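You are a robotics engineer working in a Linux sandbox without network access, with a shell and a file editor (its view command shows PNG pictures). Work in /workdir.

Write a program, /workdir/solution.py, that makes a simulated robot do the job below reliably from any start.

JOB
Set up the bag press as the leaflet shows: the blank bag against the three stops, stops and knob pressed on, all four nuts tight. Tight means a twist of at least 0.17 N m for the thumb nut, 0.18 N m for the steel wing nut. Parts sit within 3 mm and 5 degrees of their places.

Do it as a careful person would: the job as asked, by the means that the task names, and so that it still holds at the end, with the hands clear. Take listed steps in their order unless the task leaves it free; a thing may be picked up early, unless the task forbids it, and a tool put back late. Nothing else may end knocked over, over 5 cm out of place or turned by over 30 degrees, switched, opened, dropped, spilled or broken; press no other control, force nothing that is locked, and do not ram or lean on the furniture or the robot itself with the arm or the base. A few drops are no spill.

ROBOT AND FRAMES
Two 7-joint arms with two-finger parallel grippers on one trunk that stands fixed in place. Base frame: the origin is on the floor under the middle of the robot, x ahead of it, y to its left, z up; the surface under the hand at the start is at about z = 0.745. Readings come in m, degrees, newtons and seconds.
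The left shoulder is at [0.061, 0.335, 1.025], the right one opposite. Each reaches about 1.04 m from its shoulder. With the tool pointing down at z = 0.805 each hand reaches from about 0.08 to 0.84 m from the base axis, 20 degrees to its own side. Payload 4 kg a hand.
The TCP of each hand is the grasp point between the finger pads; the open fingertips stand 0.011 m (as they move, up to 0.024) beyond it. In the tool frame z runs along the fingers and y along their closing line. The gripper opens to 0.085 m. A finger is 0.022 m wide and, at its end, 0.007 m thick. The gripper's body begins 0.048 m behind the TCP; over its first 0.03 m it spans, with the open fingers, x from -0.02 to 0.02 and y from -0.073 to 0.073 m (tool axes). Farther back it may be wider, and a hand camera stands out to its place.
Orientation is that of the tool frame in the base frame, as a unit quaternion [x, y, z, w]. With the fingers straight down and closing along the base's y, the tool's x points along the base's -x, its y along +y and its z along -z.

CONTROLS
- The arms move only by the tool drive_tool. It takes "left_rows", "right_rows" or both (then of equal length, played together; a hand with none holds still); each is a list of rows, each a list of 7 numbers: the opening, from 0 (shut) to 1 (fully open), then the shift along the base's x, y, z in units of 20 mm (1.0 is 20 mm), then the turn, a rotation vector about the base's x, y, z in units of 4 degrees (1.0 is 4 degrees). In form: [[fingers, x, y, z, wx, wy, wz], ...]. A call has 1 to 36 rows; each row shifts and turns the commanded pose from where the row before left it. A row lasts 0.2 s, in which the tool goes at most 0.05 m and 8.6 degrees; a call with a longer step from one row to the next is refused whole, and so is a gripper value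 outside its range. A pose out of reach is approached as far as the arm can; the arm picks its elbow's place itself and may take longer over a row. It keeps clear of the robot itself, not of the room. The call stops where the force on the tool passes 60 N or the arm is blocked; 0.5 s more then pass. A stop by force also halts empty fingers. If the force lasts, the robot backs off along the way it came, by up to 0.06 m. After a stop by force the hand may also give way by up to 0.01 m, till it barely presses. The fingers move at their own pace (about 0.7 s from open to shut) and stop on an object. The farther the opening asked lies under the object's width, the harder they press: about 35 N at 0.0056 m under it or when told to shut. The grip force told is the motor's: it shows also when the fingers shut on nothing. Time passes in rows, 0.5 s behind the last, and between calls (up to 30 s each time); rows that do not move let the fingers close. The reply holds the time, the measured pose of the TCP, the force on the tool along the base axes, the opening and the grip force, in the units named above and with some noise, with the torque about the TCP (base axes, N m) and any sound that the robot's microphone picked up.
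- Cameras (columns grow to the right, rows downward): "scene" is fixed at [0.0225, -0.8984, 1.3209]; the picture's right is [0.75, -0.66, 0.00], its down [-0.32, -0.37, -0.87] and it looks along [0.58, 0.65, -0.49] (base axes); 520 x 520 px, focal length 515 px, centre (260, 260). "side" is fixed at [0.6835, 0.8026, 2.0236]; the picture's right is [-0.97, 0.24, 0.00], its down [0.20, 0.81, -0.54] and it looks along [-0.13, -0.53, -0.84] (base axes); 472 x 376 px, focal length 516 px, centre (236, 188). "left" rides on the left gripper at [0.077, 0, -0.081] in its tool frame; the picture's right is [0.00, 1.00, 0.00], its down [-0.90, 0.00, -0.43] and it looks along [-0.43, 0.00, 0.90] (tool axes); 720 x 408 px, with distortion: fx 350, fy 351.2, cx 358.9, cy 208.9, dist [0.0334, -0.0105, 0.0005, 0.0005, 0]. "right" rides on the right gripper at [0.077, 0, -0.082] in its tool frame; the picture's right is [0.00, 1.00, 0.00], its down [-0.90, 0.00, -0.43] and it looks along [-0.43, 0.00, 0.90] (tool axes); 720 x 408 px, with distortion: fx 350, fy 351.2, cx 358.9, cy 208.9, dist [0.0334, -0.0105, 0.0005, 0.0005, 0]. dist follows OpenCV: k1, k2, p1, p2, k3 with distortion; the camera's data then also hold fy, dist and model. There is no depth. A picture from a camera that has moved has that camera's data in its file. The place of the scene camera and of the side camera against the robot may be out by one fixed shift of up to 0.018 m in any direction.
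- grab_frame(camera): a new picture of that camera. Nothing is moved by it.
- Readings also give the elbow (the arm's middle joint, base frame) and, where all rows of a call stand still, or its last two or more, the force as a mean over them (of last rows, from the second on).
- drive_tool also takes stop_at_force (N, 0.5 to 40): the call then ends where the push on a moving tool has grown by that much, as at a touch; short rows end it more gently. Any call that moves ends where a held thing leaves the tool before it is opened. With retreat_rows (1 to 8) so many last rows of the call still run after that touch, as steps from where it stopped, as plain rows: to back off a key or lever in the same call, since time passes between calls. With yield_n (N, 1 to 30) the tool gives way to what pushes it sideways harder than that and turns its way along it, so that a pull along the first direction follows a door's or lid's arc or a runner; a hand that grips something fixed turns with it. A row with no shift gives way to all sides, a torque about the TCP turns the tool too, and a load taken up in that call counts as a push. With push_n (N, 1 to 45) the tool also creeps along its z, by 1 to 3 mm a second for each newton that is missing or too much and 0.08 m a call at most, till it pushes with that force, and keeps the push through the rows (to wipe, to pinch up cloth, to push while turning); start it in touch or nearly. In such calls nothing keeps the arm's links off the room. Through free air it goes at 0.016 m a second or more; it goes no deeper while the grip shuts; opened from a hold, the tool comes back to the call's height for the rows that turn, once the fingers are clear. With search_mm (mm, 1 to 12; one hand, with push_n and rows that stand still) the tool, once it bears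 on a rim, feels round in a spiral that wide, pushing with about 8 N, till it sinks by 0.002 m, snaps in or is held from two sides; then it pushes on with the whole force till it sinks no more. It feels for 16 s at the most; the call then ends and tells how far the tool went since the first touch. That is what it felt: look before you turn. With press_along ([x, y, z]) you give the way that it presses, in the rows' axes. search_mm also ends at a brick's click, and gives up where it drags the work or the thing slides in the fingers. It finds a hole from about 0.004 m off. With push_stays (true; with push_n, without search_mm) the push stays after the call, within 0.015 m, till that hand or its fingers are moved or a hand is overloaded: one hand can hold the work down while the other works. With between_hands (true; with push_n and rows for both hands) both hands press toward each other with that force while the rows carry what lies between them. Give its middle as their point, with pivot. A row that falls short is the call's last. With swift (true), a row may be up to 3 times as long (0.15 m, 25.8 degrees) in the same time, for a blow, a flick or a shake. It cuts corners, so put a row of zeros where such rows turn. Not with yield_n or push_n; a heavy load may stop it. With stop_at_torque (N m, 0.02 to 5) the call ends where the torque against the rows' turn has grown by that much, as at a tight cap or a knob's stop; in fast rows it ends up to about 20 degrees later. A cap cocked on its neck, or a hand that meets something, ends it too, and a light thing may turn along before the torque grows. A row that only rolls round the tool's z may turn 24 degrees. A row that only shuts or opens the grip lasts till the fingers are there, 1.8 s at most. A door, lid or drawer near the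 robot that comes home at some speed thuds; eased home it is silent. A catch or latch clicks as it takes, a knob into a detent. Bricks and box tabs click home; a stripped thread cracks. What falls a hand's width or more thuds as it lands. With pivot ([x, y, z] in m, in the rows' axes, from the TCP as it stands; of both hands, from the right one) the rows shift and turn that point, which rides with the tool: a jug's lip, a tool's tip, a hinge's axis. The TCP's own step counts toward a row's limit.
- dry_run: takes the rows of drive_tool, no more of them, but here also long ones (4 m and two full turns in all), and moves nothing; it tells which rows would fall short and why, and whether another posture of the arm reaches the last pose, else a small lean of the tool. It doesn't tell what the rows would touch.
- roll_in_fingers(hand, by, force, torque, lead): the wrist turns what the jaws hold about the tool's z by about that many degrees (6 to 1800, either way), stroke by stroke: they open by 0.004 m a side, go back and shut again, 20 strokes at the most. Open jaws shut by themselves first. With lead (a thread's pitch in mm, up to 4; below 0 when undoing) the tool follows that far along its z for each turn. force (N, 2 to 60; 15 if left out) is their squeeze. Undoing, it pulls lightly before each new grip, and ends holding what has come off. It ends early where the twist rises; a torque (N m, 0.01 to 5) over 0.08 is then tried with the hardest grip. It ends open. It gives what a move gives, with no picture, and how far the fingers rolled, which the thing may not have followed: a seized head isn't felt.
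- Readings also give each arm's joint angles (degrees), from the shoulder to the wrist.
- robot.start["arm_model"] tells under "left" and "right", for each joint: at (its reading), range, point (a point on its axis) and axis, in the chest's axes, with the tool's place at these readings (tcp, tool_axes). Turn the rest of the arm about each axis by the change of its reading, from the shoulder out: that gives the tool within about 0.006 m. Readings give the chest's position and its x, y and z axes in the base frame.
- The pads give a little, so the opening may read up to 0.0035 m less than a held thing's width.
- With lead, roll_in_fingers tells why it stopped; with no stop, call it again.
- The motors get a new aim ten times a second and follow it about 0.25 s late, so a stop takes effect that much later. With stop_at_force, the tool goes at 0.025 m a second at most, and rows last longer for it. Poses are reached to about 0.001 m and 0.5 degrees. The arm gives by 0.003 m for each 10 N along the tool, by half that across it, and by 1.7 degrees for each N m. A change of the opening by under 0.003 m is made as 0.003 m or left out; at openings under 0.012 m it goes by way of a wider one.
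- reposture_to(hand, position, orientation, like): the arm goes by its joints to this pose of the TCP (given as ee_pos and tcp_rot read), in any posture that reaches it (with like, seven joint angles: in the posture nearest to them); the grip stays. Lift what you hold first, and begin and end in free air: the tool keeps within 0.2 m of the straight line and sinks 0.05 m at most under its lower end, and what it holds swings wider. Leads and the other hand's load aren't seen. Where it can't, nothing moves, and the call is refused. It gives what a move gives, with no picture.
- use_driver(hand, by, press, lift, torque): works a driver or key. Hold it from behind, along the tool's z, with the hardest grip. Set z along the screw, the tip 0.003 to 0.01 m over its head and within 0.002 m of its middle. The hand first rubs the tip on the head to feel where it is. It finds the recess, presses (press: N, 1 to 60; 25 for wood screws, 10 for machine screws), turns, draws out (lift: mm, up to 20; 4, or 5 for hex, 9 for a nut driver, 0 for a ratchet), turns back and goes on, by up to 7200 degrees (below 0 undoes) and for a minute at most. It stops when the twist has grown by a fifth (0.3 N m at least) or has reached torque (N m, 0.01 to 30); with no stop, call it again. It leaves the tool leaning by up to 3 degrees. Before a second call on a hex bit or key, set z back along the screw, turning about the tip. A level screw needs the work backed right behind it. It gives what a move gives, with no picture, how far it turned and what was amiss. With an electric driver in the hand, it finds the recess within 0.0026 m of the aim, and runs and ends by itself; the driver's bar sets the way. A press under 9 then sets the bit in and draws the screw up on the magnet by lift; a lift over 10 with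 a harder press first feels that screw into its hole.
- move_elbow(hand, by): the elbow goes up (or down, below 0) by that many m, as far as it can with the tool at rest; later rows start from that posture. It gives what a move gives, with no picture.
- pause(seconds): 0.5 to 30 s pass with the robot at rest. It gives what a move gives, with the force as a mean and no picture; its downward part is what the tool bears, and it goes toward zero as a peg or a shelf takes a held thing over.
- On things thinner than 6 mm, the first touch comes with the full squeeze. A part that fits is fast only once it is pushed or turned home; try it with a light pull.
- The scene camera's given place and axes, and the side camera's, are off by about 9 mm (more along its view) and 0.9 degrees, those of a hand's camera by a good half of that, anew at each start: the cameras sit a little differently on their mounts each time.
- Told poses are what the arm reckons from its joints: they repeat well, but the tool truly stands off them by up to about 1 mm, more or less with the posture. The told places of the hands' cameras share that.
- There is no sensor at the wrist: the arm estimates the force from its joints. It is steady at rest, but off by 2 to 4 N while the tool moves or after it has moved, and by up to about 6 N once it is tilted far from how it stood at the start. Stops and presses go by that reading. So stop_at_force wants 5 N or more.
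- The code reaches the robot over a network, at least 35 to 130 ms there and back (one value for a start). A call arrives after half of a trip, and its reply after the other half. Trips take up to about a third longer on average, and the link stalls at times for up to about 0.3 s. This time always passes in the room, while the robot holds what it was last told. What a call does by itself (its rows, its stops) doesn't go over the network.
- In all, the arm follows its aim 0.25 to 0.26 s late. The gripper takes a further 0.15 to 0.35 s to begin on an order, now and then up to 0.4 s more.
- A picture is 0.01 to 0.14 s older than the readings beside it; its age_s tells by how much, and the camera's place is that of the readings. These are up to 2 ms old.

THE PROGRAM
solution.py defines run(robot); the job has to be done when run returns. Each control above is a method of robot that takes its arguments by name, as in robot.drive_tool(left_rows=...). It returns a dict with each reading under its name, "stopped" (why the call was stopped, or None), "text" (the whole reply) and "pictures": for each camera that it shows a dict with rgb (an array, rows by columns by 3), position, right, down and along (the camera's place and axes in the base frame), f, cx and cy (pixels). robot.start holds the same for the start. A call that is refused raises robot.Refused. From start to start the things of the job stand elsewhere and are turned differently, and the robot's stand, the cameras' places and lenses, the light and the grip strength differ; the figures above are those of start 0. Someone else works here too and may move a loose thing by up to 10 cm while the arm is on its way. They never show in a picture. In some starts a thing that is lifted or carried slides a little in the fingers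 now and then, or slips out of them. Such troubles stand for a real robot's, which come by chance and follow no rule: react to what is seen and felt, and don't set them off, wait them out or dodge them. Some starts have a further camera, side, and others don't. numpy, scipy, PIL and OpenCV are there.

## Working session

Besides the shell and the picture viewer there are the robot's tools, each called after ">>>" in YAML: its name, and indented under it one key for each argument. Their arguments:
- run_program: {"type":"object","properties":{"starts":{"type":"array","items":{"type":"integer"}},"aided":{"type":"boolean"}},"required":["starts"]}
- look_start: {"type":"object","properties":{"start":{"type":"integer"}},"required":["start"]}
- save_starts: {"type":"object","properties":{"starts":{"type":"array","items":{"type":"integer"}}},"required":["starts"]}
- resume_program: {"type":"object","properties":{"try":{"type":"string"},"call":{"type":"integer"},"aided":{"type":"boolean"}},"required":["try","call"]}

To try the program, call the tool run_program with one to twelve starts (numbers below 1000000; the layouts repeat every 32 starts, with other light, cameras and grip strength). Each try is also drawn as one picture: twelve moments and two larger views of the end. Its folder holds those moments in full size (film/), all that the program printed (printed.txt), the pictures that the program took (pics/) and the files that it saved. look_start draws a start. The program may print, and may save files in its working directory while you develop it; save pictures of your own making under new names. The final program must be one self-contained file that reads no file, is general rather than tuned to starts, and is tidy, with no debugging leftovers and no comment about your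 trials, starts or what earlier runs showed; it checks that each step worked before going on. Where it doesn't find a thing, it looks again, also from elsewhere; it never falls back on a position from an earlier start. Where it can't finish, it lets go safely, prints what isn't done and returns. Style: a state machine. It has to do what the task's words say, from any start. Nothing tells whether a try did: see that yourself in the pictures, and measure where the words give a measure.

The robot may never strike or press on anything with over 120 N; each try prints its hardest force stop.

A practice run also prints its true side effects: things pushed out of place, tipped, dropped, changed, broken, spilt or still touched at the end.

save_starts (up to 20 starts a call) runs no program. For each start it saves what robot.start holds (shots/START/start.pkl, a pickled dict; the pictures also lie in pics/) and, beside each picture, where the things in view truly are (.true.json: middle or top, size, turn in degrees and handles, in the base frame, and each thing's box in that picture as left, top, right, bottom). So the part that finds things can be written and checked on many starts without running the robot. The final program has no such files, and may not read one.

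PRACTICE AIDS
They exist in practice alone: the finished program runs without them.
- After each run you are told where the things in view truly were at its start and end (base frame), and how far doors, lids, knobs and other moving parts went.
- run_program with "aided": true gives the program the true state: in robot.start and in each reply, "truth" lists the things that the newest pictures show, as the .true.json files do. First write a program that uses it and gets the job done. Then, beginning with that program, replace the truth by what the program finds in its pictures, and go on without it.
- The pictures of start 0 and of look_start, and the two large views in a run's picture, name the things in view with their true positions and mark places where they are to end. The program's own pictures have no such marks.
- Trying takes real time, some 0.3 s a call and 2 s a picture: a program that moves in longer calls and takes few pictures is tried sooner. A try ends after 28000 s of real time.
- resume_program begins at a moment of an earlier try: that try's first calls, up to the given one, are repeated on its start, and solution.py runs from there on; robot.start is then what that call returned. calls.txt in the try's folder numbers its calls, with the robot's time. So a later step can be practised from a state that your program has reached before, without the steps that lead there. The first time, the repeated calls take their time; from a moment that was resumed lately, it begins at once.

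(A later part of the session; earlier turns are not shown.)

```bash
cd /workdir && cat src/e_find.py src/f_world.py
```

```text
# ---------------------------------------------------------------- finding large things by their outlines

def slope_field(image, covered):
    """Edge strength from 0 to 1, with twice the edge's direction as its phase."""
    image = np.log(image.astype(np.float32) + 20)
    square = -((cv2.Sobel(image, -1, 0, 1, scale=0.25) + 1j * cv2.Sobel(image, -1, 1, 0, scale=0.25)) ** 2).mean(2)
    return square / (np.abs(square) + (2 * EDGE_CONTRAST) ** 2) * cv2.erode(covered.astype(np.float32), np.ones((3, 3)))


def edge_field(views, chart):
    """The slope field over the chart, averaged over the views."""
    total, count = np.zeros(chart.shape, np.complex64), np.zeros(chart.shape, np.float32)
    fine = Chart(chart.low, chart.high, chart.z, chart.cell / 2)
    for view in views:
        pixels, covered = fine.pixels(view)
        field = slope_field(view.sample(pixels), covered)
        real, imaginary, weight = (cv2.GaussianBlur(a.astype(np.float32), (0, 0), 1)[::2, ::2] for a in (field.real, field.imag, covered))
        total += real + 1j * imaginary
        count += weight
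    return total / (count + 0.3)


def outline_candidates(views, shape, resting, height, area, yaws, count):
    """Poses within the area at which the shape's edges at this height coincide with edges in the pictures."""
    points, tangents = resting(shape.points), shape.tangents @ resting.R.T
    rim = (np.abs(points[:, 2] - height) < 2.5 * MM) & (np.abs(tangents[:, 2]) < 0.2) & ~shape.smooth
    points, tangents = (a[rim, 0] + 1j * a[rim, 1] for a in (points, tangents))
    lengthwise = (tangents ** 2 * np.mean(tangents ** 2).conj()).real >= 0
    weights = np.where(lengthwise, lengthwise.sum(), (~lengthwise).sum()) ** -0.8
    border = int(np.abs(points).max() / area.cell) + 2
    chart = Chart(area.low - border * area.cell, area.high + border * area.cell, area.z + height, area.cell)
    size = [fft.next_fast_len(n) for n in chart.shape]
    spectrum = fft.fft2(edge_field(views, chart), size)
    best, best_yaw = np.zeros(area.shape, np.float32), np.zeros(area.shape)
    for yaw in yaws:
        spin = np.exp(1j * np.radians(yaw))
        cells = points * spin / chart.cell
        template = np.zeros(size, np.complex64)
        np.add.at(template, (np.round(cells.real).astype(int), np.round(cells.imag).astype(int)), weights * (tangents * spin) ** 2)
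        match = fft.ifft2(spectrum * fft.fft2(template).conj()).real[border:border + area.shape[0], border:border + area.shape[1]]
        best_yaw[match > best] = yaw
        best = np.maximum(best, match)
    return [placed(*area.grid[row, column], best_yaw[row, column]) @ resting for row, column in peaks(best, 3, 0)[:count]]


def colour_peak(views, tone, chart, size):
    """The middle of the square of this size that shows most of the colour."""
    total, count = np.zeros(chart.shape, np.float32), np.full(chart.shape, 1e-3, np.float32)
    for view in views:
        pixels, covered = chart.pixels(view)
        total += view.sample(pixels, view.likeness(tone)) * covered
        count += covered
    share = cv2.blur(total / count, (round(size / chart.cell),) * 2, borderType=cv2.BORDER_CONSTANT)
    return chart.grid[np.unravel_index(share.argmax(), share.shape)]


def peaks(image, apart, least):
    """(row, column) of the local maxima, the highest first."""
    found = np.argwhere((image == cv2.dilate(image, np.ones((2 * apart + 1,) * 2, np.uint8))) & (image > least))
    return found[np.argsort(-image[tuple(found.T)])]


# ---------------------------------------------------------------- rating a supposed thing

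def facing(view, shape, pose, points, normals):
    """Which of the shape's surface points the view shows well."""
    eye = pose.inv(view.pose.p)
    shown = (unit(eye - points) * normals).sum(1) > 0.3
    shown[shown] = view.sees(pose(points[shown])) & ~shape.hides(points[shown], eye)
    return shown


def colour_score(views, kind, pose):
    """The share of the thing's visible surface that has its colour."""
    likeness = [np.zeros(1)]
    for view in views:
        for tone, points, normals in kind.spots:
            shown = facing(view, kind.shape, pose, points, normals)
            if shown.any():
                likeness.append(view.sample(view.project(pose(points[shown]))[None], view.likeness(tone))[0])
    return np.concatenate(likeness).mean()


def hole_score(views, shape, pose):
    """From 1 where the holes that should show do so, to -1 where they don't."""
    votes = []
    for view in views:
        for centre, normal, radius in shape.marks:
            if facing(view, shape, pose, centre[None], normal[None])[0]:
                u = unit(np.cross(normal, (0.6, 0.7, 0.4)))
                ring = np.array([turn(normal, a) @ u for a in range(0, 360, 45)]) * radius
                inner, outer = view.sample(view.project(pose(centre + [0.45 * ring, 1.55 * ring]))).sum(2) + 30
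                votes.append(2 * ramp(np.median(outer) / inner.mean(), 1.05, 1.35) - 1)
    return sum(votes) / (len(votes) + 1)


def sighting(views, kind, pose):
    """A supposed thing, rated by how well the pictures bear it out: about 1 where it truly is."""
    good, total = edge_support(views, kind.shape, pose)
    thing = Thing(kind, pose, good / (total + 3) + 0.4 * colour_score(views, kind, pose) + 0.15 * hole_score(views, kind.shape, pose))
    thing.evidence = good
    return thing


# ---------------------------------------------------------------- finding small things by their colour

def colour_patches(views, chart, tones):
    """Places where a patch of a small part's colour, size and crispness shows: (tone, place), the clearest first."""
    blur = lambda image, size: cv2.GaussianBlur(image, (0, 0), size / chart.cell)
    total, count = np.zeros((len(tones) + 1,) + chart.shape, np.float32), np.full(chart.shape, 1e-3, np.float32)
    for view in views:
        pixels, covered = chart.pixels(view)
        slope = slope_field(view.sample(pixels), covered)
        crispness = blur(np.abs(slope), 9 * MM) - np.hypot(blur(slope.real, 9 * MM), blur(slope.imag, 9 * MM))
        weight = blur(covered.astype(np.float32), 5 * MM) ** 4 * covered * (0.25 / np.linalg.norm(chart.grid - view.pose.p, axis=2)) ** 4
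        total += np.array([crispness] + [view.sample(pixels, view.likeness(tone)) for tone in tones]) * weight
        count += weight
    crispness, *likenesses = total / count
    found = []
    for tone, likeness in zip(tones, likenesses):
        strength = (blur(likeness, 7 * MM) - blur(likeness, 25 * MM)) * ramp(crispness, 0.05, 0.25)
        found += [(strength[row, column], tone, chart.grid[row, column])
                  for row, column in peaks(strength, round(0.012 / chart.cell), 0.07)]
    return [(tone, place) for _, tone, place in sorted(found, key=lambda patch: -patch[0])]


def nearest_views(views, place, count):
    """The nearest few views that show the place and its surroundings."""
    around = place + box(-15, 15, -15, 15, 0, 10) * MM
    showing = [view for view in views if view.sees(around).mean() > 0.8]
    return sorted(showing, key=lambda view: np.linalg.norm(view.pose.p - place))[:count]


def clearest_views(views, shape, pose, count):
    """The few views that show most of the shape from nearest."""
    points = pose(shape.points[::max(1, len(shape.points) // 60)])
    shares = np.array([view.sees(points).mean() for view in views])
    merits = shares / [np.linalg.norm(view.pose.p - pose(shape.centre)) for view in views]
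    return [views[i] for i in np.argsort(-merits)[:count] if shares[i] > 0.15]


def silhouette_guesses(views, kind, place, restings):
    """For each way of resting, the turns and places at which the thing best covers its colour in the first view."""
    view = views[0]
    middle = view.project(place)
    half = int(view.focal[0] * (kind.shape.radius + 4 * MM) / ((place - view.pose.p) @ view.pose.R[:, 2]) * 1.2)
    roam = max(8, half // 2)
    origin = np.round(middle).astype(int) - half
    likeness = cv2.getRectSubPix((view.likeness(kind.tone) - 0.4) * view.open_area, (2 * (half + roam) + 1,) * 2, tuple(origin + half + 0.0))
    guesses = []
    for resting in restings:
        period = 360 // sum(angle_between(same.R @ resting.R[2], resting.R[2]) < 1 for same in kind.same)
        tries = []
        for yaw in range(0, period, 15):
            pose = placed(*place[:2], 0, yaw) @ resting
            mask = view.silhouette(kind.shape, pose, origin, 2 * half + 1)
            _, cover, _, corner = cv2.minMaxLoc(cv2.matchTemplate(likeness, mask, cv2.TM_CCORR))
            centre = pose(kind.shape.centre)
            moved = view.on_level(view.project(centre) + corner - roam, centre[2])[0]
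            tries.append((cover, pose.shifted(moved - centre)))
        covers = np.array([cover for cover, _ in tries])
        local = np.flatnonzero((covers >= np.roll(covers, 1)) & (covers >= np.roll(covers, -1)))
        guesses += [tries[i] for i in sorted(local, key=lambda i: -covers[i])[:4]]
    return sorted(guesses, key=lambda guess: -guess[0])


# ---------------------------------------------------------------- what is known of the bench

RESTING, FREE = (6, 6, 0.8, 0.7, 0.7, 15), (6, 6, 5, 15, 15, 15)
DOUBTFUL, SURE = 0.6, 0.85
BENCH = (-570, 570, -215, 380)
PINS_OF = {PLATE: PLATE_PINS, BAR: BAR_PINS, SCREEN: SCREEN_PINS}


def best(things):
    return max(things, key=lambda thing: thing.rating, default=None)


def nearest_resting(kind, pose):
    """The resting that is most like this pose, and the thing's own direction that points up in it."""
    ways = [(resting, same.R.T @ resting.R[2]) for resting in kind.restings for same in kind.same]
    return min(ways, key=lambda way: angle_between(way[1], pose.R[2]))


@functools.cache
def pins_near(base, x, y):
    """The shape of the base's pins round this spot (m), or None."""
    pins = [pin for pin in PINS_OF[base] if np.hypot(*(pin[:, :2].mean(0) * MM - (x, y))) < 0.02]
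    return Shape(pins, step=0.7) if pins else None


class World:
    """The things found so far, each where it was last seen."""

    def __init__(self):
        self.things, self.hunches = [], []
        self.plate = self.mat = None

    def all(self, *kinds):
        return [thing for thing in self.things if thing.kind in kinds]

    def one(self, kind):
        return self.plate if kind is PLATE else self.all(kind)[0]

    def loose(self, kind):
        return [thing for thing in self.all(kind) if not thing.seated]

    def others(self, *things):
        return [thing for thing in self.things if thing not in things]

    def forget(self, *things):
        self.things = self.others(*things)

    def missing(self, kind):
        return len(self.all(kind)) < kind.count

    def area(self, x0, x1, y0, y1, z, cell):
        """A chart of this part of the bench, given in mm in the plate's frame."""
        corners = self.plate.pose(box(x0, x1, y0, y1, 0, 0) * MM)
        return Chart(corners.min(0), corners.max(0), z, cell)

    def ground(self, points, *but):
        """The height of the bench, the mat, the plate or the screen under the points."""
        level = np.full(len(points), BENCH_LEVEL)
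        for surface in (self.mat, self.plate):
            inside = (np.abs(surface.pose.inv(points)[:, :2]) < surface.shape.corners[:, :2].max(0)).all(1)
            level[inside] = surface.pose.p[2]
        for screen in self.all(SCREEN):
            if screen not in but and screen.pose.tilt < 5:
                beyond_mesh = (np.abs(screen.pose.inv(points)[:, :2]) - (0.08, 0.075)).max(1)
                level = np.where(beyond_mesh < 0.02, screen.pose.p[2] + 0.02 * (beyond_mesh > 0), level)
        return level

    def levels(self, place, reach):
        """The heights on which a thing near this place may lie."""
        return sorted(set(self.ground(place + lathe([(0, 0), (reach, 0)], sides=8))))

    def dress(self, views, *but):
        """The views, knowing of all things but these."""
        for view in views:
            view.surfaces = [surface for surface in (self.mat, self.plate) if surface]
        return [view.among(self.others(*but)) for view in views]

    def overlap(self, thing, *but):
        """The share of the thing that would lie inside other things."""
        points = thing.pose(thing.shape.points)
        inside = points[:, 2] < self.ground(points, thing, *but) - 4 * MM
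        for other in self.others(thing, *but):
            if np.linalg.norm(other.place - thing.place) < other.shape.radius + thing.shape.radius:
                inside |= other.shape.contains(other.pose.inv(points), -0.5 * MM)
        return inside.mean()

    def clearance(self, boxes, pose, *but, enough=0.02):
        """How far these boxes stay from the ground and from all things but these."""
        corners, back = pose(box_corners(boxes)), pose.inv
        gap = min(enough, (corners[:, 2] - self.ground(corners, *self.all(SCREEN))).min())
        things = [self.plate] + self.others(*but)
        roughly = box_gaps(back([thing.place for thing in things]), boxes) - [thing.shape.radius for thing in things]
        for thing in itertools.compress(things, roughly < gap):
            gap = min(gap, box_gaps((back @ thing.pose)(thing.shape.points), boxes).min(),
                      thing.shape.gaps(thing.pose.inv(corners)).min())
        return gap

    def has_room(self, thing, pose):
        """Whether the thing could stand here, on one level and clear of all else."""
        return (np.ptp(self.ground(pose(thing.shape.corners), thing)) < MM
                and self.clearance(thing.shape.boxes, pose.raised(0.02), thing) > 6 * MM
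                and self.overlap(Thing(thing.kind, pose), thing) == 0)

    def free_spots(self, thing, wishes):
        """For each wished place, a level spot near it with room for the thing."""
        chart = self.area(*BENCH, 0, 5 * MM)
        level = self.ground(chart.grid.reshape(-1, 3), *self.all(SCREEN)).reshape(chart.shape).astype(np.float32)
        free = ((cv2.dilate(level, None) == cv2.erode(level, None)) & (level > MAT_LEVEL - MM)).astype(np.uint8)
        for other in self.others(thing):
            for piece in other.shape.pieces:
                cells = (other.pose(piece)[:, :2] - chart.low) / chart.cell
                cv2.fillConvexPoly(free, cv2.convexHull(np.round(cells[:, ::-1]).astype(np.int32)), 0)
        room = cv2.distanceTransform(free, cv2.DIST_L2, 3) * chart.cell - min(thing.shape.radius, 0.05)
        costs = [np.linalg.norm(chart.grid[..., :2] - wish[:2], axis=2) / 0.1 + 3 * ramp(room, 0.06, 0.01) + 9 * (room < 0.01)
                 for wish in wishes]
        cells = {np.unravel_index(cost.argmin(), chart.shape) for cost in costs}
        return [np.r_[chart.grid[cell][:2], level[cell]] for cell in sorted(cells)]

    # ------------------------------------------------------------ small parts

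    def likeliest(self, sightings):
        """The sightings in order: first the one that is best borne out, explains most, and lies as things do."""
        most = max(thing.evidence for thing in sightings) + 1

        def likelihood(thing):
            resting, up = nearest_resting(thing.kind, thing.pose)
            on_a_step = len(self.levels(thing.place, thing.shape.radius)) > 1
            propped = ramp(angle_between(up, thing.pose.R[2]), 2, 6) * (0.03 if on_a_step else 0.1)
            return (thing.rating + 0.3 * np.log((thing.evidence + 1) / most) + 0.08 * (resting is thing.kind.restings[0])
                    - propped - self.overlap(thing))

        return sorted(sightings, key=likelihood, reverse=True)

    def settle(self, thing, eye):
        """Slides the thing along the line of sight till it touches the ground; pictures tell its distance least well."""
        up = nearest_resting(thing.kind, thing.pose)[1]
        if angle_between(up, thing.pose.R[2]) < 4 and thing.kind in SMALL_KINDS:
            thing.pose = thing.pose.turned(Rotation.align_vectors([Z], [thing.pose.R @ up])[0].as_matrix(), thing.place)
        points = thing.pose(thing.shape.points)
        gaps = [(points[:, 2] - self.ground(points + shift, thing)).min() for shift in lathe([(0, 0), (2 * MM, 0)], sides=4)]
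        gap, sight = min(gaps, key=abs), unit(eye - thing.place)
        if abs(gap) < 5 * MM:
            thing.pose = thing.pose.shifted(-gap * sight / sight[2])

    def identify(self, views, kinds, place, thorough=False, hints=()):
        """The small part of one of these kinds that best explains what shows at this place."""
        views = nearest_views(views, place, 3)
        if not views:
            return None
        levels = self.levels(place, 0.015)

        def guesses(ways, count):
            ranked = {kind: silhouette_guesses(views, kind, place, ways(kind)) for kind in kinds}
            most = max(found[0][0] for found in ranked.values())
            return [(kind, pose) for kind in kinds for cover, pose in ranked[kind][:count] if cover >= min(0.6 * most, most)]

        found = [sighting(views, kind, fit(views[:2], kind.shape, pose, RESTING, (5, 3, 2)))
                 for kind, pose in guesses(lambda kind: [way.raised(z) for way in kind.restings for z in levels], 14)]
        found += [sighting(views, thing.kind, fit(views, thing.shape, thing.pose, RESTING)) for thing in hints]
        found = self.likeliest(found)[:4]
        if len(views) > 1 and found[0].rating > 0.4:
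            found += [sighting(views, thing.kind, fit(views, thing.shape, thing.pose, FREE, (5, 4, 3, 2, 2))) for thing in found]
            if thorough and best(found).rating < 1:
                found += [sighting(views, kind, fit(views, kind.shape, pose, FREE, (8, 6, 4, 3, 2, 2)))
                          for kind, pose in guesses(lambda kind: [way.raised(levels[0]) for way in kind.leanings], 40)]
        return self.likeliest(found)[0]

    def spot_small_parts(self, views, kinds, anywhere=False, patience=12):
        """Adds the missing parts of these kinds that the views clearly show; unclear patches become hunches."""
        flat = self.all(BAG, SCREEN) if anywhere else []
        chart, tried = self.area(*BENCH, MAT_LEVEL + 8 * MM, 1.5 * MM), []
        for tone, place in colour_patches(self.dress(views, *flat), chart, sorted({kind.tone for kind in kinds})):
            alike = [kind for kind in SMALL_KINDS if kind.tone == tone or {kind.tone, tone} == {"white", "steel"}]
            taken = any(np.linalg.norm((thing.place - place)[:2]) < thing.shape.radius for thing in self.all(*SMALL_KINDS))
            again = any(alike == kinds_tried and np.linalg.norm(place - there) < 0.012 for kinds_tried, there in tried)
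            printed = not anywhere and any((np.abs(screen.pose.inv(place)[:2]) < 0.1).all() for screen in self.all(SCREEN))
            if taken or again or printed or not patience or not any(self.missing(kind) for kind in alike if kind in kinds):
                continue
            tried.append((alike, place))
            place = np.r_[place[:2], self.ground(place[None])[0] + 8 * MM]
            thing = self.identify(self.dress(views, *flat), alike, place)
            if not (thing and self.admit(thing, SURE)):
                self.hunches.append((thing.rating - 0.05 * len(self.hunches) if thing else 0.0, alike, place))
                patience -= 1

    def admit(self, thing, least):
        """Adds a sighting that is good enough; if there are then too many of its kind, the worst one goes."""
        if thing.rating < least or self.overlap(thing) > 0.2:
            return False
        self.things.append(thing)
        self.forget(*sorted(self.all(thing.kind), key=lambda other: (other.seated, other.rating))[:-thing.kind.count])
        return True

    # ------------------------------------------------------------ large things

    def sight_large(self, views, kind, restings, area, yaws, count=5):
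        """Sightings of a large thing that rests in one of these ways within the area."""
        views, found = self.dress(views), []
        for resting in restings:
            points = resting(kind.shape.points)
            lengths = np.array([np.sum(np.abs(points[:, 2] - z) < 2 * MM) for z in points[:, 2]])
            height = points[lengths > 0.5 * lengths.max(), 2].max()
            middle = resting.inv(points[np.abs(points[:, 2] - height) < 2 * MM].mean(0))
            for pose in outline_candidates(views, kind.shape, resting, height, area, yaws, count):
                near = clearest_views(views, kind.shape, pose, 4 if kind.shape.radius < 0.2 else len(views))
                for flip in (0, 180) if np.ptp(yaws) > 150 and kind is not SCREEN else (0,):
                    start = pose.turned(turn(Z, flip), pose(middle))
                    found.append(sighting(near, kind, fit(near, kind.shape, start, (8, 8, 0.3, 0.7, 0.7, 3), (8, 5, 3, 2, 2))))
        return found

    def pin_score(self, views, screen, pose):
        """How well the views show the screen's pin where this pose puts it."""
        pin = pins_near(SCREEN, *SCREEN_PINS[0][:, :2].mean(0) * MM)
        views = clearest_views(self.dress(views, screen), pin, pose, 4)
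        return edge_score(views, pin, fit(views, pin, pose, (1, 1, 0.3, 0.01, 0.01, 0.01), (3, 2)))

    def spot_large(self, views, kind, all_ways=False):
        """Adds this large loose thing if the views show it."""
        restings = kind.restings if all_ways or kind is SQUEEGEE else kind.restings[:1]
        yaws = range(0, 180, 2 if kind.shape.radius > 0.1 else 4)
        found = self.sight_large([view.among([self.plate]) for view in views], kind, restings, self.area(*BENCH, MAT_LEVEL, 2.5 * MM), yaws)
        if all_ways:
            found += self.sight_large(views, kind, restings, self.area(-150, 150, -150, 150, PLATE_LEVEL, 2.5 * MM), yaws)
        thing = best(thing for thing in found if self.overlap(thing) < 0.15)
        if thing and thing.rating > DOUBTFUL + 0.1 * (kind is BAR):
            if kind is SCREEN:
                thing.pose = max((thing.pose @ way for way in TWO_WAYS), key=lambda pose: self.pin_score(views, thing, pose))
            self.things.append(thing)

    def spot_bag(self, views):
        """Adds the bag if the views show it upright in its stand."""
        self.forget(*self.all(BAG_STAND))
        yaw, dressed, pairs = round(self.plate.pose.yaw), self.dress(views), []
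        for stand in self.sight_large(views, BAG_STAND, [Pose()], self.area(*BENCH, MAT_LEVEL, 2.5 * MM), range(yaw - 40, yaw + 41, 4), 10):
            upright = stand.pose @ Pose((0, 0, 0.061), turn(X, 93))
            near = clearest_views(dressed, BAG_SHAPE, upright, 5)
            pairs.append((sighting(near, BAG, fit(near, BAG_SHAPE, upright, (8, 8, 1, 3, 3, 3), (8, 5, 3, 2, 2))), stand))
        bag, stand = max(pairs, key=lambda pair: pair[0].rating + pair[1].rating)
        if bag.rating > DOUBTFUL:
            self.things += [bag, stand]

    def spot_plate(self, views):
        """Finds the plate roughly; till the mat and the leaflet are found, all the room behind it counts as taken."""
        middle = colour_peak(views, "green", Chart((0.1, -0.6), (1.1, 0.6), PLATE_LEVEL, 6 * MM), 0.29)
        plate = best(self.sight_large(views, PLATE, [placed(z=PLATE_THICKNESS)],
                                      Chart(middle - 0.05, middle + 0.05, MAT_LEVEL, 3 * MM), range(-120, -59, 2)))
        if plate and plate.rating > DOUBTFUL:
            self.plate = Thing(PLATE, placed(*plate.pose.p[:2], PLATE_LEVEL, plate.pose.yaw))
            self.mat = Thing(MAT, self.plate.pose.raised(-PLATE_THICKNESS))
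            self.things = [Thing(EASEL, self.mat.pose @ placed(x, 0.17)) for x in (-0.05, 0.05)]

    def spot_fixtures(self, views):
        """Finds the plate exactly, the mat under it and the leaflet's easel behind it."""
        self.things = []
        self.plate.pose = fit(views, PLATE_SHAPE, self.plate.pose, (15, 15, 0.05, 0.005, 0.005, 2), (14, 8, 5, 3, 2, 2))
        self.plate.pose = placed(*self.plate.pose.p[:2], PLATE_LEVEL, self.plate.pose.yaw)
        yaw = round(self.plate.pose.yaw)
        mat = best(self.sight_large(views, MAT, [placed(z=MAT_THICKNESS)],
                                    self.area(-200, 200, -150, 200, BENCH_LEVEL, 3 * MM), range(yaw - 6, yaw + 7), 3))
        self.mat.pose = placed(*mat.pose.p[:2], MAT_LEVEL, mat.pose.yaw)
        starts = [self.plate.pose @ placed(x * MM, y * MM, -PLATE_THICKNESS) for x in range(-200, 201, 20) for y in range(170, 300, 25)]
        near = clearest_views(views, LEAFLET_SHAPE, starts[len(starts) // 2], 4)
        leaflet = best(sighting(near, LEAFLET, fit(near, LEAFLET_SHAPE, start, (20, 20, 1, 0.3, 0.3, 4), (14, 8, 4))) for start in starts)
        self.things = [Thing(PINS, self.plate.pose), Thing(EASEL, leaflet.pose)]
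        return min(mat.rating, leaflet.rating) > DOUBTFUL

    def spot_loose_things(self, views, kinds, all_ways=False):
        """Adds what is missing of these kinds, the large ones first."""
        if BAG in kinds and not self.all(BAG):
            self.spot_bag(views)
        for kind in (SCREEN, SQUEEGEE, HOLDER, BAR):
            if kind in kinds and not self.all(kind):
                self.spot_large(views, kind, all_ways)
        if set(kinds) & set(SMALL_KINDS):
            self.spot_small_parts(views, [kind for kind in kinds if kind in SMALL_KINDS], all_ways)
```

```bash
cd /workdir && cat src/g_plan.py exp/tour.py tmp/w1.py tv.py build.py; cat tmp/o1.txt
```

```text
# ---------------------------------------------------------------- planning ways and looks

SIGHT = np.array([-np.sin(np.radians(19)), 0, np.cos(np.radians(19))])


def route(world, arm, goal, load=None):
    """Waypoints from the arm's aim to the goal that keep the hand and its load clear of everything, or None."""
    hand = hand_boxes(max(arm.opening, arm.asked_opening), min(arm.opening, arm.asked_opening))

    def clearance(pose):
        if load is None:
            return world.clearance(hand, pose)
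        return min(world.clearance(hand, pose, load), world.clearance(load.shape.boxes, pose @ load.in_hand, load))

    def above(pose, z, back):
        p = np.r_[pose.p[:2] + back * unit(arm.shoulder + 0.3 * X - pose.p)[:2], max(z, pose.p[2])]
        return Pose(p, pose.R)

    start = arm.aim
    ends = [(end.p, clearance(end)) for end in (start, goal)]
    ways = [[goal]] + [[above(start, z, back), above(goal, z, back), goal]
                       for z in (0.87, 0.91, 0.96, 1.02, 1.08) for back in (0, 0.06, 0.15)]
    for way in ways:
        poses = [pose for pose, _ in arm.course(way, 0.015, 6)]
        spans = arm.posture(np.array([pose.p for pose in poses]), np.array([pose.R for pose in poses]))[0]
        if 0.25 < spans.min() and spans.max() < 0.73 and all(
                clearance(pose) >= min(0.018, *(gap - MM + 0.2 * np.linalg.norm(pose.p - p) for p, gap in ends)) for pose in poses):
            return way
    return None


def viewpoint(world, arm, target, span, yaw=None, *but):
    """A pose of the tool from which its camera sees the target from about this far, with about this yaw, or None."""
    options = []
    for new_yaw, tip, more in itertools.product(range(-180, 180, 15), (-10, 0, 10, 20), (0, 0.04, 0.1)):
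        for away in (0, 12, 24, 36):
            outward = np.cross(unit((target - arm.shoulder) * (1, 1, 0)), Z)
            R = turn(outward, away) @ turn(Z, new_yaw) @ turn(Y, -tip) @ DOWN
            turned = abs(wrap(new_yaw - (arm.yaw if yaw is None else yaw))) / (150 if yaw is None else 20)
            options.append((target - R @ (CAMERA_PLACE + (span + more) * SIGHT), R, turned + abs(tip) / 30 + away / 15 + more / 0.04))
    p, R, cost = map(np.array, zip(*options))
    cost += arm.strain(p, R)
    around = target + box(-12, 12, -12, 12, 0, 5) * MM
    for i in np.argsort(cost)[:min(400, np.isfinite(cost).sum())]:
        pose = Pose(p[i], R[i])
        if world.clearance(hand_boxes(FULL_OPENING), pose, enough=0.03) >= 0.025 and not any(
                thing.shape.hides(thing.pose.inv(around), thing.pose.inv(pose(CAMERA_PLACE))).any()
                for thing in world.others(*but) if thing.shape.radius > 0.05 and thing.shape.gaps(thing.pose.inv([target]))[0] > 0.02):
            return pose
    return None


# ---------------------------------------------------------------- planning grasps

PLAY = 5 * MM
HOVER = 0.05


def footing(kind, pose, level, easy_lean):
    """By grasp and by the thing's symmetry: what the tool's lean costs; infinite where the hand would meet this level."""
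    grasps = kind.grasps
    p, R = grasps.at([pose @ same for same in kind.same])
    lean = np.degrees(np.arccos(np.clip(-R[..., 2, 2], -1, 1)))
    cost = np.where((lean < 2.6 * easy_lean) & (np.abs(R[..., 2, 1]) < 0.5), (lean / easy_lean) ** 2, np.inf)
    for width in np.unique(grasps.width):
        chosen = np.isfinite(cost) & (grasps.width == width)[:, None]
        heights = p[chosen][:, 2:] + R[chosen][:, 2] @ box_corners(hand_boxes(width + 2 * PLAY, width)).T - level
        cost[chosen] += np.where((heights[:, :48].min(1) > 1.4 * MM) & (heights[:, 48:].min(1) > 8 * MM), 0, np.inf)
    return cost


def steadiness(kind, resting):
    """How steadily the thing stands like this: the width of its foot against its height."""
    corners = resting(kind.shape.corners)
    foot = corners[corners[:, 2] < 0.3 * MM, :2]
    return min(np.ptp(foot @ turn(Z, yaw)[:2, 0]) for yaw in range(0, 180, 10)) / corners[:, 2].max()


class End:
    """One end of a transfer: what each grasp costs an arm with the thing at this pose."""

    def __init__(self, world, arm, thing, pose, cost, rise=HOVER):
        self.world, self.arm, self.thing = world, arm, thing
        self.poses = [pose @ same for same in thing.kind.same]
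        self.cost, self.checked = cost.copy(), np.zeros(cost.shape, bool)
        rows, columns = np.nonzero(np.isfinite(cost))
        rotations = np.array([pose.R for pose in self.poses])[columns]
        p = np.array([pose.p for pose in self.poses])[columns] + np.einsum("nij,nj->ni", rotations, thing.kind.grasps.p[rows])
        R = rotations @ thing.kind.grasps.R[rows]
        self.cost[rows, columns] += np.maximum(arm.strain(p, R), arm.strain(p + rise * Z, R))

    def best(self, grasp):
        return self.poses[self.cost[grasp].argmin()]

    def check(self, grasp):
        """Charges the grasp for how near the hand comes to other things; tells whether that was known already."""
        column, grasps = self.cost[grasp].argmin(), self.thing.kind.grasps
        if self.checked[grasp, column]:
            return True
        tool, width = self.poses[column] @ grasps[grasp], grasps.width[grasp]
        boxes = hand_boxes(width + 2 * PLAY, width)
        gap = min(self.world.clearance(boxes[:6], tool, self.thing), self.world.clearance(boxes[6:], tool, self.thing) - 5 * MM)
        if gap > MM:
            gap = min(gap, self.world.clearance(boxes, tool.raised(0.012), self.thing), self.world.clearance(boxes, tool.raised(0.03), self.thing))
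        self.cost[grasp, column] += ramp(gap, 4 * MM, MM) if gap > MM else np.inf
        self.checked[grasp, column] = True
        return False


class Transfer:
    """How an arm takes a thing from one pose to another."""

    def __init__(self, start, goal, grasp, cost):
        grasps = start.thing.kind.grasps
        self.arm, self.start, self.goal, self.cost = start.arm, start.best(grasp), goal.best(grasp), cost
        self.grasp, self.width = grasps[grasp], grasps.width[grasp]
        self.final = True


def grasp_costs(start, goal):
    return start.thing.kind.grasps.cost + start.cost.min(1) + goal.cost.min(1)


def cheapest_transfer(start, goal, limit=np.inf):
    """The cheapest transfer between two ends of one arm, or None if there is none under the limit."""
    while True:
        total = grasp_costs(start, goal)
        grasp = total.argmin()
        if total[grasp] >= limit:
            return None
        if start.check(grasp) and goal.check(grasp):
            return Transfer(start, goal, grasp, total[grasp])


def turns_of(kind, resting, step):
    """The resting in all its distinct turns about the upright."""
    period = 360 // sum(angle_between(same.R @ resting.R[2], resting.R[2]) < 1 for same in kind.same)
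    return [placed(yaw=yaw) @ resting for yaw in range(0, period, step)]


def detours(kind, footings, goal_footing, toll):
    """For each resting, about what it costs to reach the goal from it by setting the thing down at least once more."""
    def between(a, b):
        return (kind.grasps.cost + a.min(1) + b.min(1)).min()

    hops = np.array([[between(a, b) for b in footings] for a in footings]) + toll + 1
    onward = np.array([between(a, goal_footing) for a in footings])
    for _ in range(2):
        onward = np.minimum(onward, (hops + onward).min(1))
    return (hops + onward).min(1)


def plan_transfer(world, arms, thing, goal, entry, toll):
    """The next transfer on the thing's cheapest way to the goal; every setting down on the way costs the toll."""
    kind = thing.kind
    lowest = thing.pose(thing.shape.corners)[:, 2].min()
    start_footing, goal_footing = footing(kind, thing.pose, lowest, 30), footing(kind, goal, PLATE_LEVEL, 15)
    starts = [End(world, arm, thing, thing.pose, start_footing + bias) for arm, bias in arms.items()]
    goals = [End(world, arm, thing, goal, goal_footing, entry + 0.02) for arm in arms]
    chosen, least = None, 30.0
    for start, end in zip(starts, goals):
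        transfer = cheapest_transfer(start, end, least)
        if transfer:
            chosen, least = transfer, transfer.cost
    if least < toll + 1 or kind is BAG:
        return chosen

    footings = [footing(kind, resting, 0, 30) + 1.5 * ramp(steadiness(kind, resting), 0.3, 0.05) for resting in kind.restings]
    rest_costs, options = detours(kind, footings, goal_footing, toll), []
    wishes = [thing.place, (0.5, 0)] + [arm.shoulder * 0.75 + 0.45 * X for arm in arms]
    for spot, (resting, stand, detour) in itertools.product(world.free_spots(thing, wishes), zip(kind.restings, footings, rest_costs)):
        if np.isfinite(start_footing.min(1) + stand.min(1)).any():
            for way in turns_of(kind, resting, 30):
                stages = [End(world, arm, thing, way.shifted(spot), stand) for arm in arms]
                onward = min(detour, *(grasp_costs(stage, end).min() for stage, end in zip(stages, goals)))
                options += [(grasp_costs(start, stage).min() + toll + onward, onward, start, stage, stages, detour)
                            for start, stage in zip(starts, stages)]
    for bound, onward, start, stage, stages, detour in sorted(options, key=lambda option: option[0])[:150]:
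        if bound >= least - 0.2:
            break
        if world.has_room(thing, stage.poses[0]):
            transfer = cheapest_transfer(start, stage, least - toll - onward)
            if transfer:
                limit = min(detour, least - toll - transfer.cost)
                nexts = [cheapest_transfer(a, b, limit) for a, b in zip(stages, goals)]
                total = transfer.cost + toll + min([detour] + [onward.cost for onward in nexts if onward])
                if total < least:
                    chosen, least, transfer.final = transfer, total, False
    return chosen


def plan_putting_aside(world, arm, thing):
    """A pose in which the arm can set down the thing as it now holds it, or None."""
    options = []
    hand = hand_boxes(arm.opening + 2 * PLAY, arm.opening)
    for spot, resting, same, yaw in itertools.product(world.free_spots(thing, [thing.place, arm.shoulder * 0.75 + 0.45 * X]),
                                                      thing.kind.restings, thing.kind.same, range(0, 360, 30)):
        pose = placed(*spot, yaw) @ resting @ same
        tool = pose @ thing.in_hand.inv
        lean = angle_between(tool.R[:, 2], -Z)
        if lean < 70:
            options.append((lean / 20 + np.linalg.norm(spot - thing.place) / 0.2 + arm.strain(tool.p, tool.R), pose))
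    for cost, pose in sorted(options, key=lambda option: option[0]):
        if np.isfinite(cost) and world.has_room(thing, pose) and world.clearance(hand, pose @ thing.in_hand.inv, thing) > 0.3 * MM:
            return pose
    return None


# ---------------------------------------------------------------- planning presses and strokes

def fingertip_stance(world, arms, point, *but, reach=np.zeros(3)):
    """An arm and a pose at which its shut fingertips bear on the point from above and can go on by `reach`, or None."""
    options = []
    for (arm, bias), yaw, lean in itertools.product(arms.items(), range(0, 360, 15), (0, 12, -12, 22, -22, 32, -32, 42, -42)):
        R = turn(Z, yaw) @ turn(Y, lean) @ DOWN
        corner = np.array([6.35 * MM * np.sign(-R[2, 0]) * (lean != 0), 0, fingertip(0) - 4.65 * MM])
        p = point + 4.65 * MM * Z - R @ corner
        strain = arm.strain(np.array([p, p + reach, p + 0.03 * Z]), np.array([R] * 3)).max()
        options.append((bias + strain + (lean / 22) ** 2 + abs(wrap(yaw - arm.yaw)) / 360, arm, Pose(p, R)))
    for cost, arm, pose in sorted(options, key=lambda option: option[0]):
        if np.isfinite(cost) and all(world.clearance(hand_boxes(0), pose.shifted(shift + 4 * MM * Z), *but) > 3 * MM
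                                     for shift in (0 * reach, reach)):
            return arm, pose
    return None
TOURS = {"left": [(-330, -60, -90), (-330, 90, 0), (-330, -70, 0), (-330, 230, 90), (-330, -40, 90), (-110, 30, 45), (-60, 230, 150)],
         "right": [(360, -80, -90), (380, 200, -90), (380, 210, 0), (380, 30, 0), (380, -120, 0), (360, -50, 90), (20, 0, -45), (150, 230, -150)]}
def run(robot):
    arms=[Arm(robot,s) for s in ('left','right')]; w=World()
    pics={a:[(robot.start['pictures'][a.side])] for a in arms}
    for a in arms:
        a.unwind(); pics[a].append(a.picture())
    V=[a.view(p) for a in arms for p in pics[a]]
    for v in V:
        c=v.smooth[v.open_area>0][::50]+6; v.grey=np.median(c/c.mean(1,keepdims=True),0)
    c=colour_peak(V,'green',Chart((.1,-.6),(1.1,.6),.772,6*MM),.29)
    w.plate=max(w.spot_large(V,PLATE,[Pose((0,0,.018))],Chart(c-.05,c+.05,.754,3*MM),range(-110,-69,2),count=3),key=lambda t:t.rating)
    P=placed(*w.plate.pose.p[:2],.772,w.plate.pose.yaw); w.plate.pose=P
    w.mat=Thing(MAT,P@placed(0,.097,-.018)); w.things=[Thing(EASEL,P@placed(.04,.183,-.018))]
    out=[]
    for a in arms:
        for x,y,yaw in TOURS[a.side]:
            pose=viewpoint(w,a,P((x*MM,y*MM,-.018 if abs(yaw)<100 else .06)),.28,yaw)
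            way=pose and route(w,a,pose)
            if not way: out.append(f'NO{x},{y}'); continue
            if not a.move(*way): out.append(f'MISS{x},{y}')
            pics[a].append(a.picture())
        a.move(Pose((.35,.55*a.outward[1],1.05),DOWN))
    import pickle
    pickle.dump({'start':robot.start,'pics':{a.side:pics[a] for a in arms},'opening':{a.side:a.opening for a in arms}},open('tour.pkl','wb'))
    print(np.round(P.p,3),out,a.reply['t'])
from tv import *
import time,sys
for run in RUNS:
    if len(sys.argv)>1 and not any('start'+a+'/' in run for a in sys.argv[1:]): continue
    n,V,T,P=tour(run); A=V['left']+V['right']; t=time.time()
    w=World(); w.spot_plate(V['left'][:2]+V['right'][:2]); ok=w.spot_fixtures(A)
    w.spot_loose_things(A,[BAG,SCREEN,BAR,SQUEEGEE,HOLDER]+SMALL_KINDS)
    pickle.dump([(x.kind.name,x.pose.p,x.pose.R,x.rating) for x in [w.plate,w.mat]+w.things],open(f'tmp/world_{n}.pkl','wb'))
    NAMES={'screen rest':REST,'hinge block':BLOCK,'hinge keeper':KEEPER,'clamp jaw':JAW,'register stop':STOP,'thumb nut':THUMB_NUT,'flat paper bag':BAG,'small printing screen':SCREEN,'hinge bar':BAR,'small squeegee':SQUEEGEE}
    out=[]
    for q in T:
        k=NAMES.get(q['name'])
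        if not k: continue
        m=min(w.all(k),key=lambda x:np.linalg.norm(x.place-q['centre']),default=None)
        if m is None: out.append('NO '+k.name); continue
        e=np.linalg.norm(m.place-q['centre'])*1e3; dy=wrap(m.pose.yaw-q['yaw'],360/len(k.same)) if len(k.same)<3 else 0
        if e>4.5 or abs(dy)>4 or m.rating<.75: out.append(f'{k.name} e{e:.0f} dy{dy:.0f} r{m.rating:.2f} t{m.pose.tilt:.0f}/{q["tilt"]}')
    print(n,round(time.time()-t),ok,len(w.all(*SMALL_KINDS)),len(w.all(HOLDER)),out,[(round(float(r),2),k[0].tone,np.round(P.inv(p)[:2]*1e3).astype(int).tolist()) for r,k,p in sorted(w.hunches,key=lambda h:-h[0])[:3]],flush=True)
"""tour data"""
import pickle,os,glob,json,numpy as np
from lib import *
class Rb: pass
RUNS=sorted(glob.glob('/workdir/runs/*/tour.pkl'))
def truth(layout):
    T=[]
    for f in glob.glob(f'/workdir/shots/{layout}/pics/*.true.json'):
        t=json.load(open(f)); t=t['things'] if isinstance(t,dict) else t
        T+=[a for a in t if not any(a['name']==b['name'] and np.allclose(a['centre'],b['centre'],atol=.003) for b in T)]
    return T
def tour(f):
    d=pickle.load(open(f,'rb')); rb=Rb(); rb.start=d['start']; n=int(f.split('start')[-1].split('/')[0])
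    g=f.replace('tour.pkl','mounts.pkl'); M=pickle.load(open(g,'rb')) if os.path.exists(g) else {}
    T=truth(n%32); bag=[t for t in T if 'paper bag' in t['name']][0]; P=placed(bag['centre'][0]-.159,bag['centre'][1]-.32,.772,-90)
    V={}
    for h in ('left','right'):
        a=Arm(rb,h); pics=d['pics'][h]
        if h not in M:
            ok=calibrate(a,pics[2:]); M[h]=(a.mount.p,a.mount.R); pickle.dump(M,open(g,'wb'))
            if not ok: print('calib poor',f,h)
        a.mount=Pose(*M[h]); V[h]=[a.view(p) for p in pics]
        mat=P@placed(.0004,.0972,-.018)
        spots=mat(np.c_[np.random.default_rng(0).uniform(-1,1,(500,2))*(.46,.28),np.zeros(500)])
        spots=spots[(np.abs(P.inv(spots)[:,0])>.26)]
        cols=np.vstack([v.sample(v.project(spots[v.sees(spots)])[None])[0] for v in V[h] if v.sees(spots).any()])
        for v in V[h]: v.grey=np.median(cols/cols.mean(1,keepdims=True),0)
    return n,V,T,P
import glob,sys
s=''.join(open(f).read() for f in sorted(glob.glob('/workdir/src/*.py')))
open('/workdir/lib.py','w').write(s)
if len(sys.argv)>1: s+='\n\n'+open(sys.argv[1]).read()
open('/workdir/solution.py','w').write(s)
64 45 True 15 1 ['rest e244 dy124 r1.20 t0/0', 'NO bag'] [(0.52, 'white', [225, 11]), (0.46, 'white', [461, 368]), (0.24, 'white', [-264, -211])]
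68 48 True 15 1 ['rest e458 dy-98 r1.16 t0/0', 'bag e7 dy-1 r0.70 t93/93', 'squeegee e2 dy0 r0.71 t1/0'] [(0.68, 'white', [127, -189]), (0.65, 'white', [-149, -205]), (0.54, 'white', [463, 372])]
74 42 True 16 1 ['NO bag'] [(0.2, 'white', [170, 94])]
79 56 True 15 1 ['NO hinge bar', 'keeper e362 dy87 r1.30 t0/20', 'bag e14 dy-0 r0.61 t89/93', 'screen e1 dy0 r0.73 t0/0', 'squeegee e932 dy-18 r0.96 t90/0'] [(0.83, 'black', [466, -107]), (0.78, 'black', [477, -140]), (0.49, 'white', [235, 191])]
```

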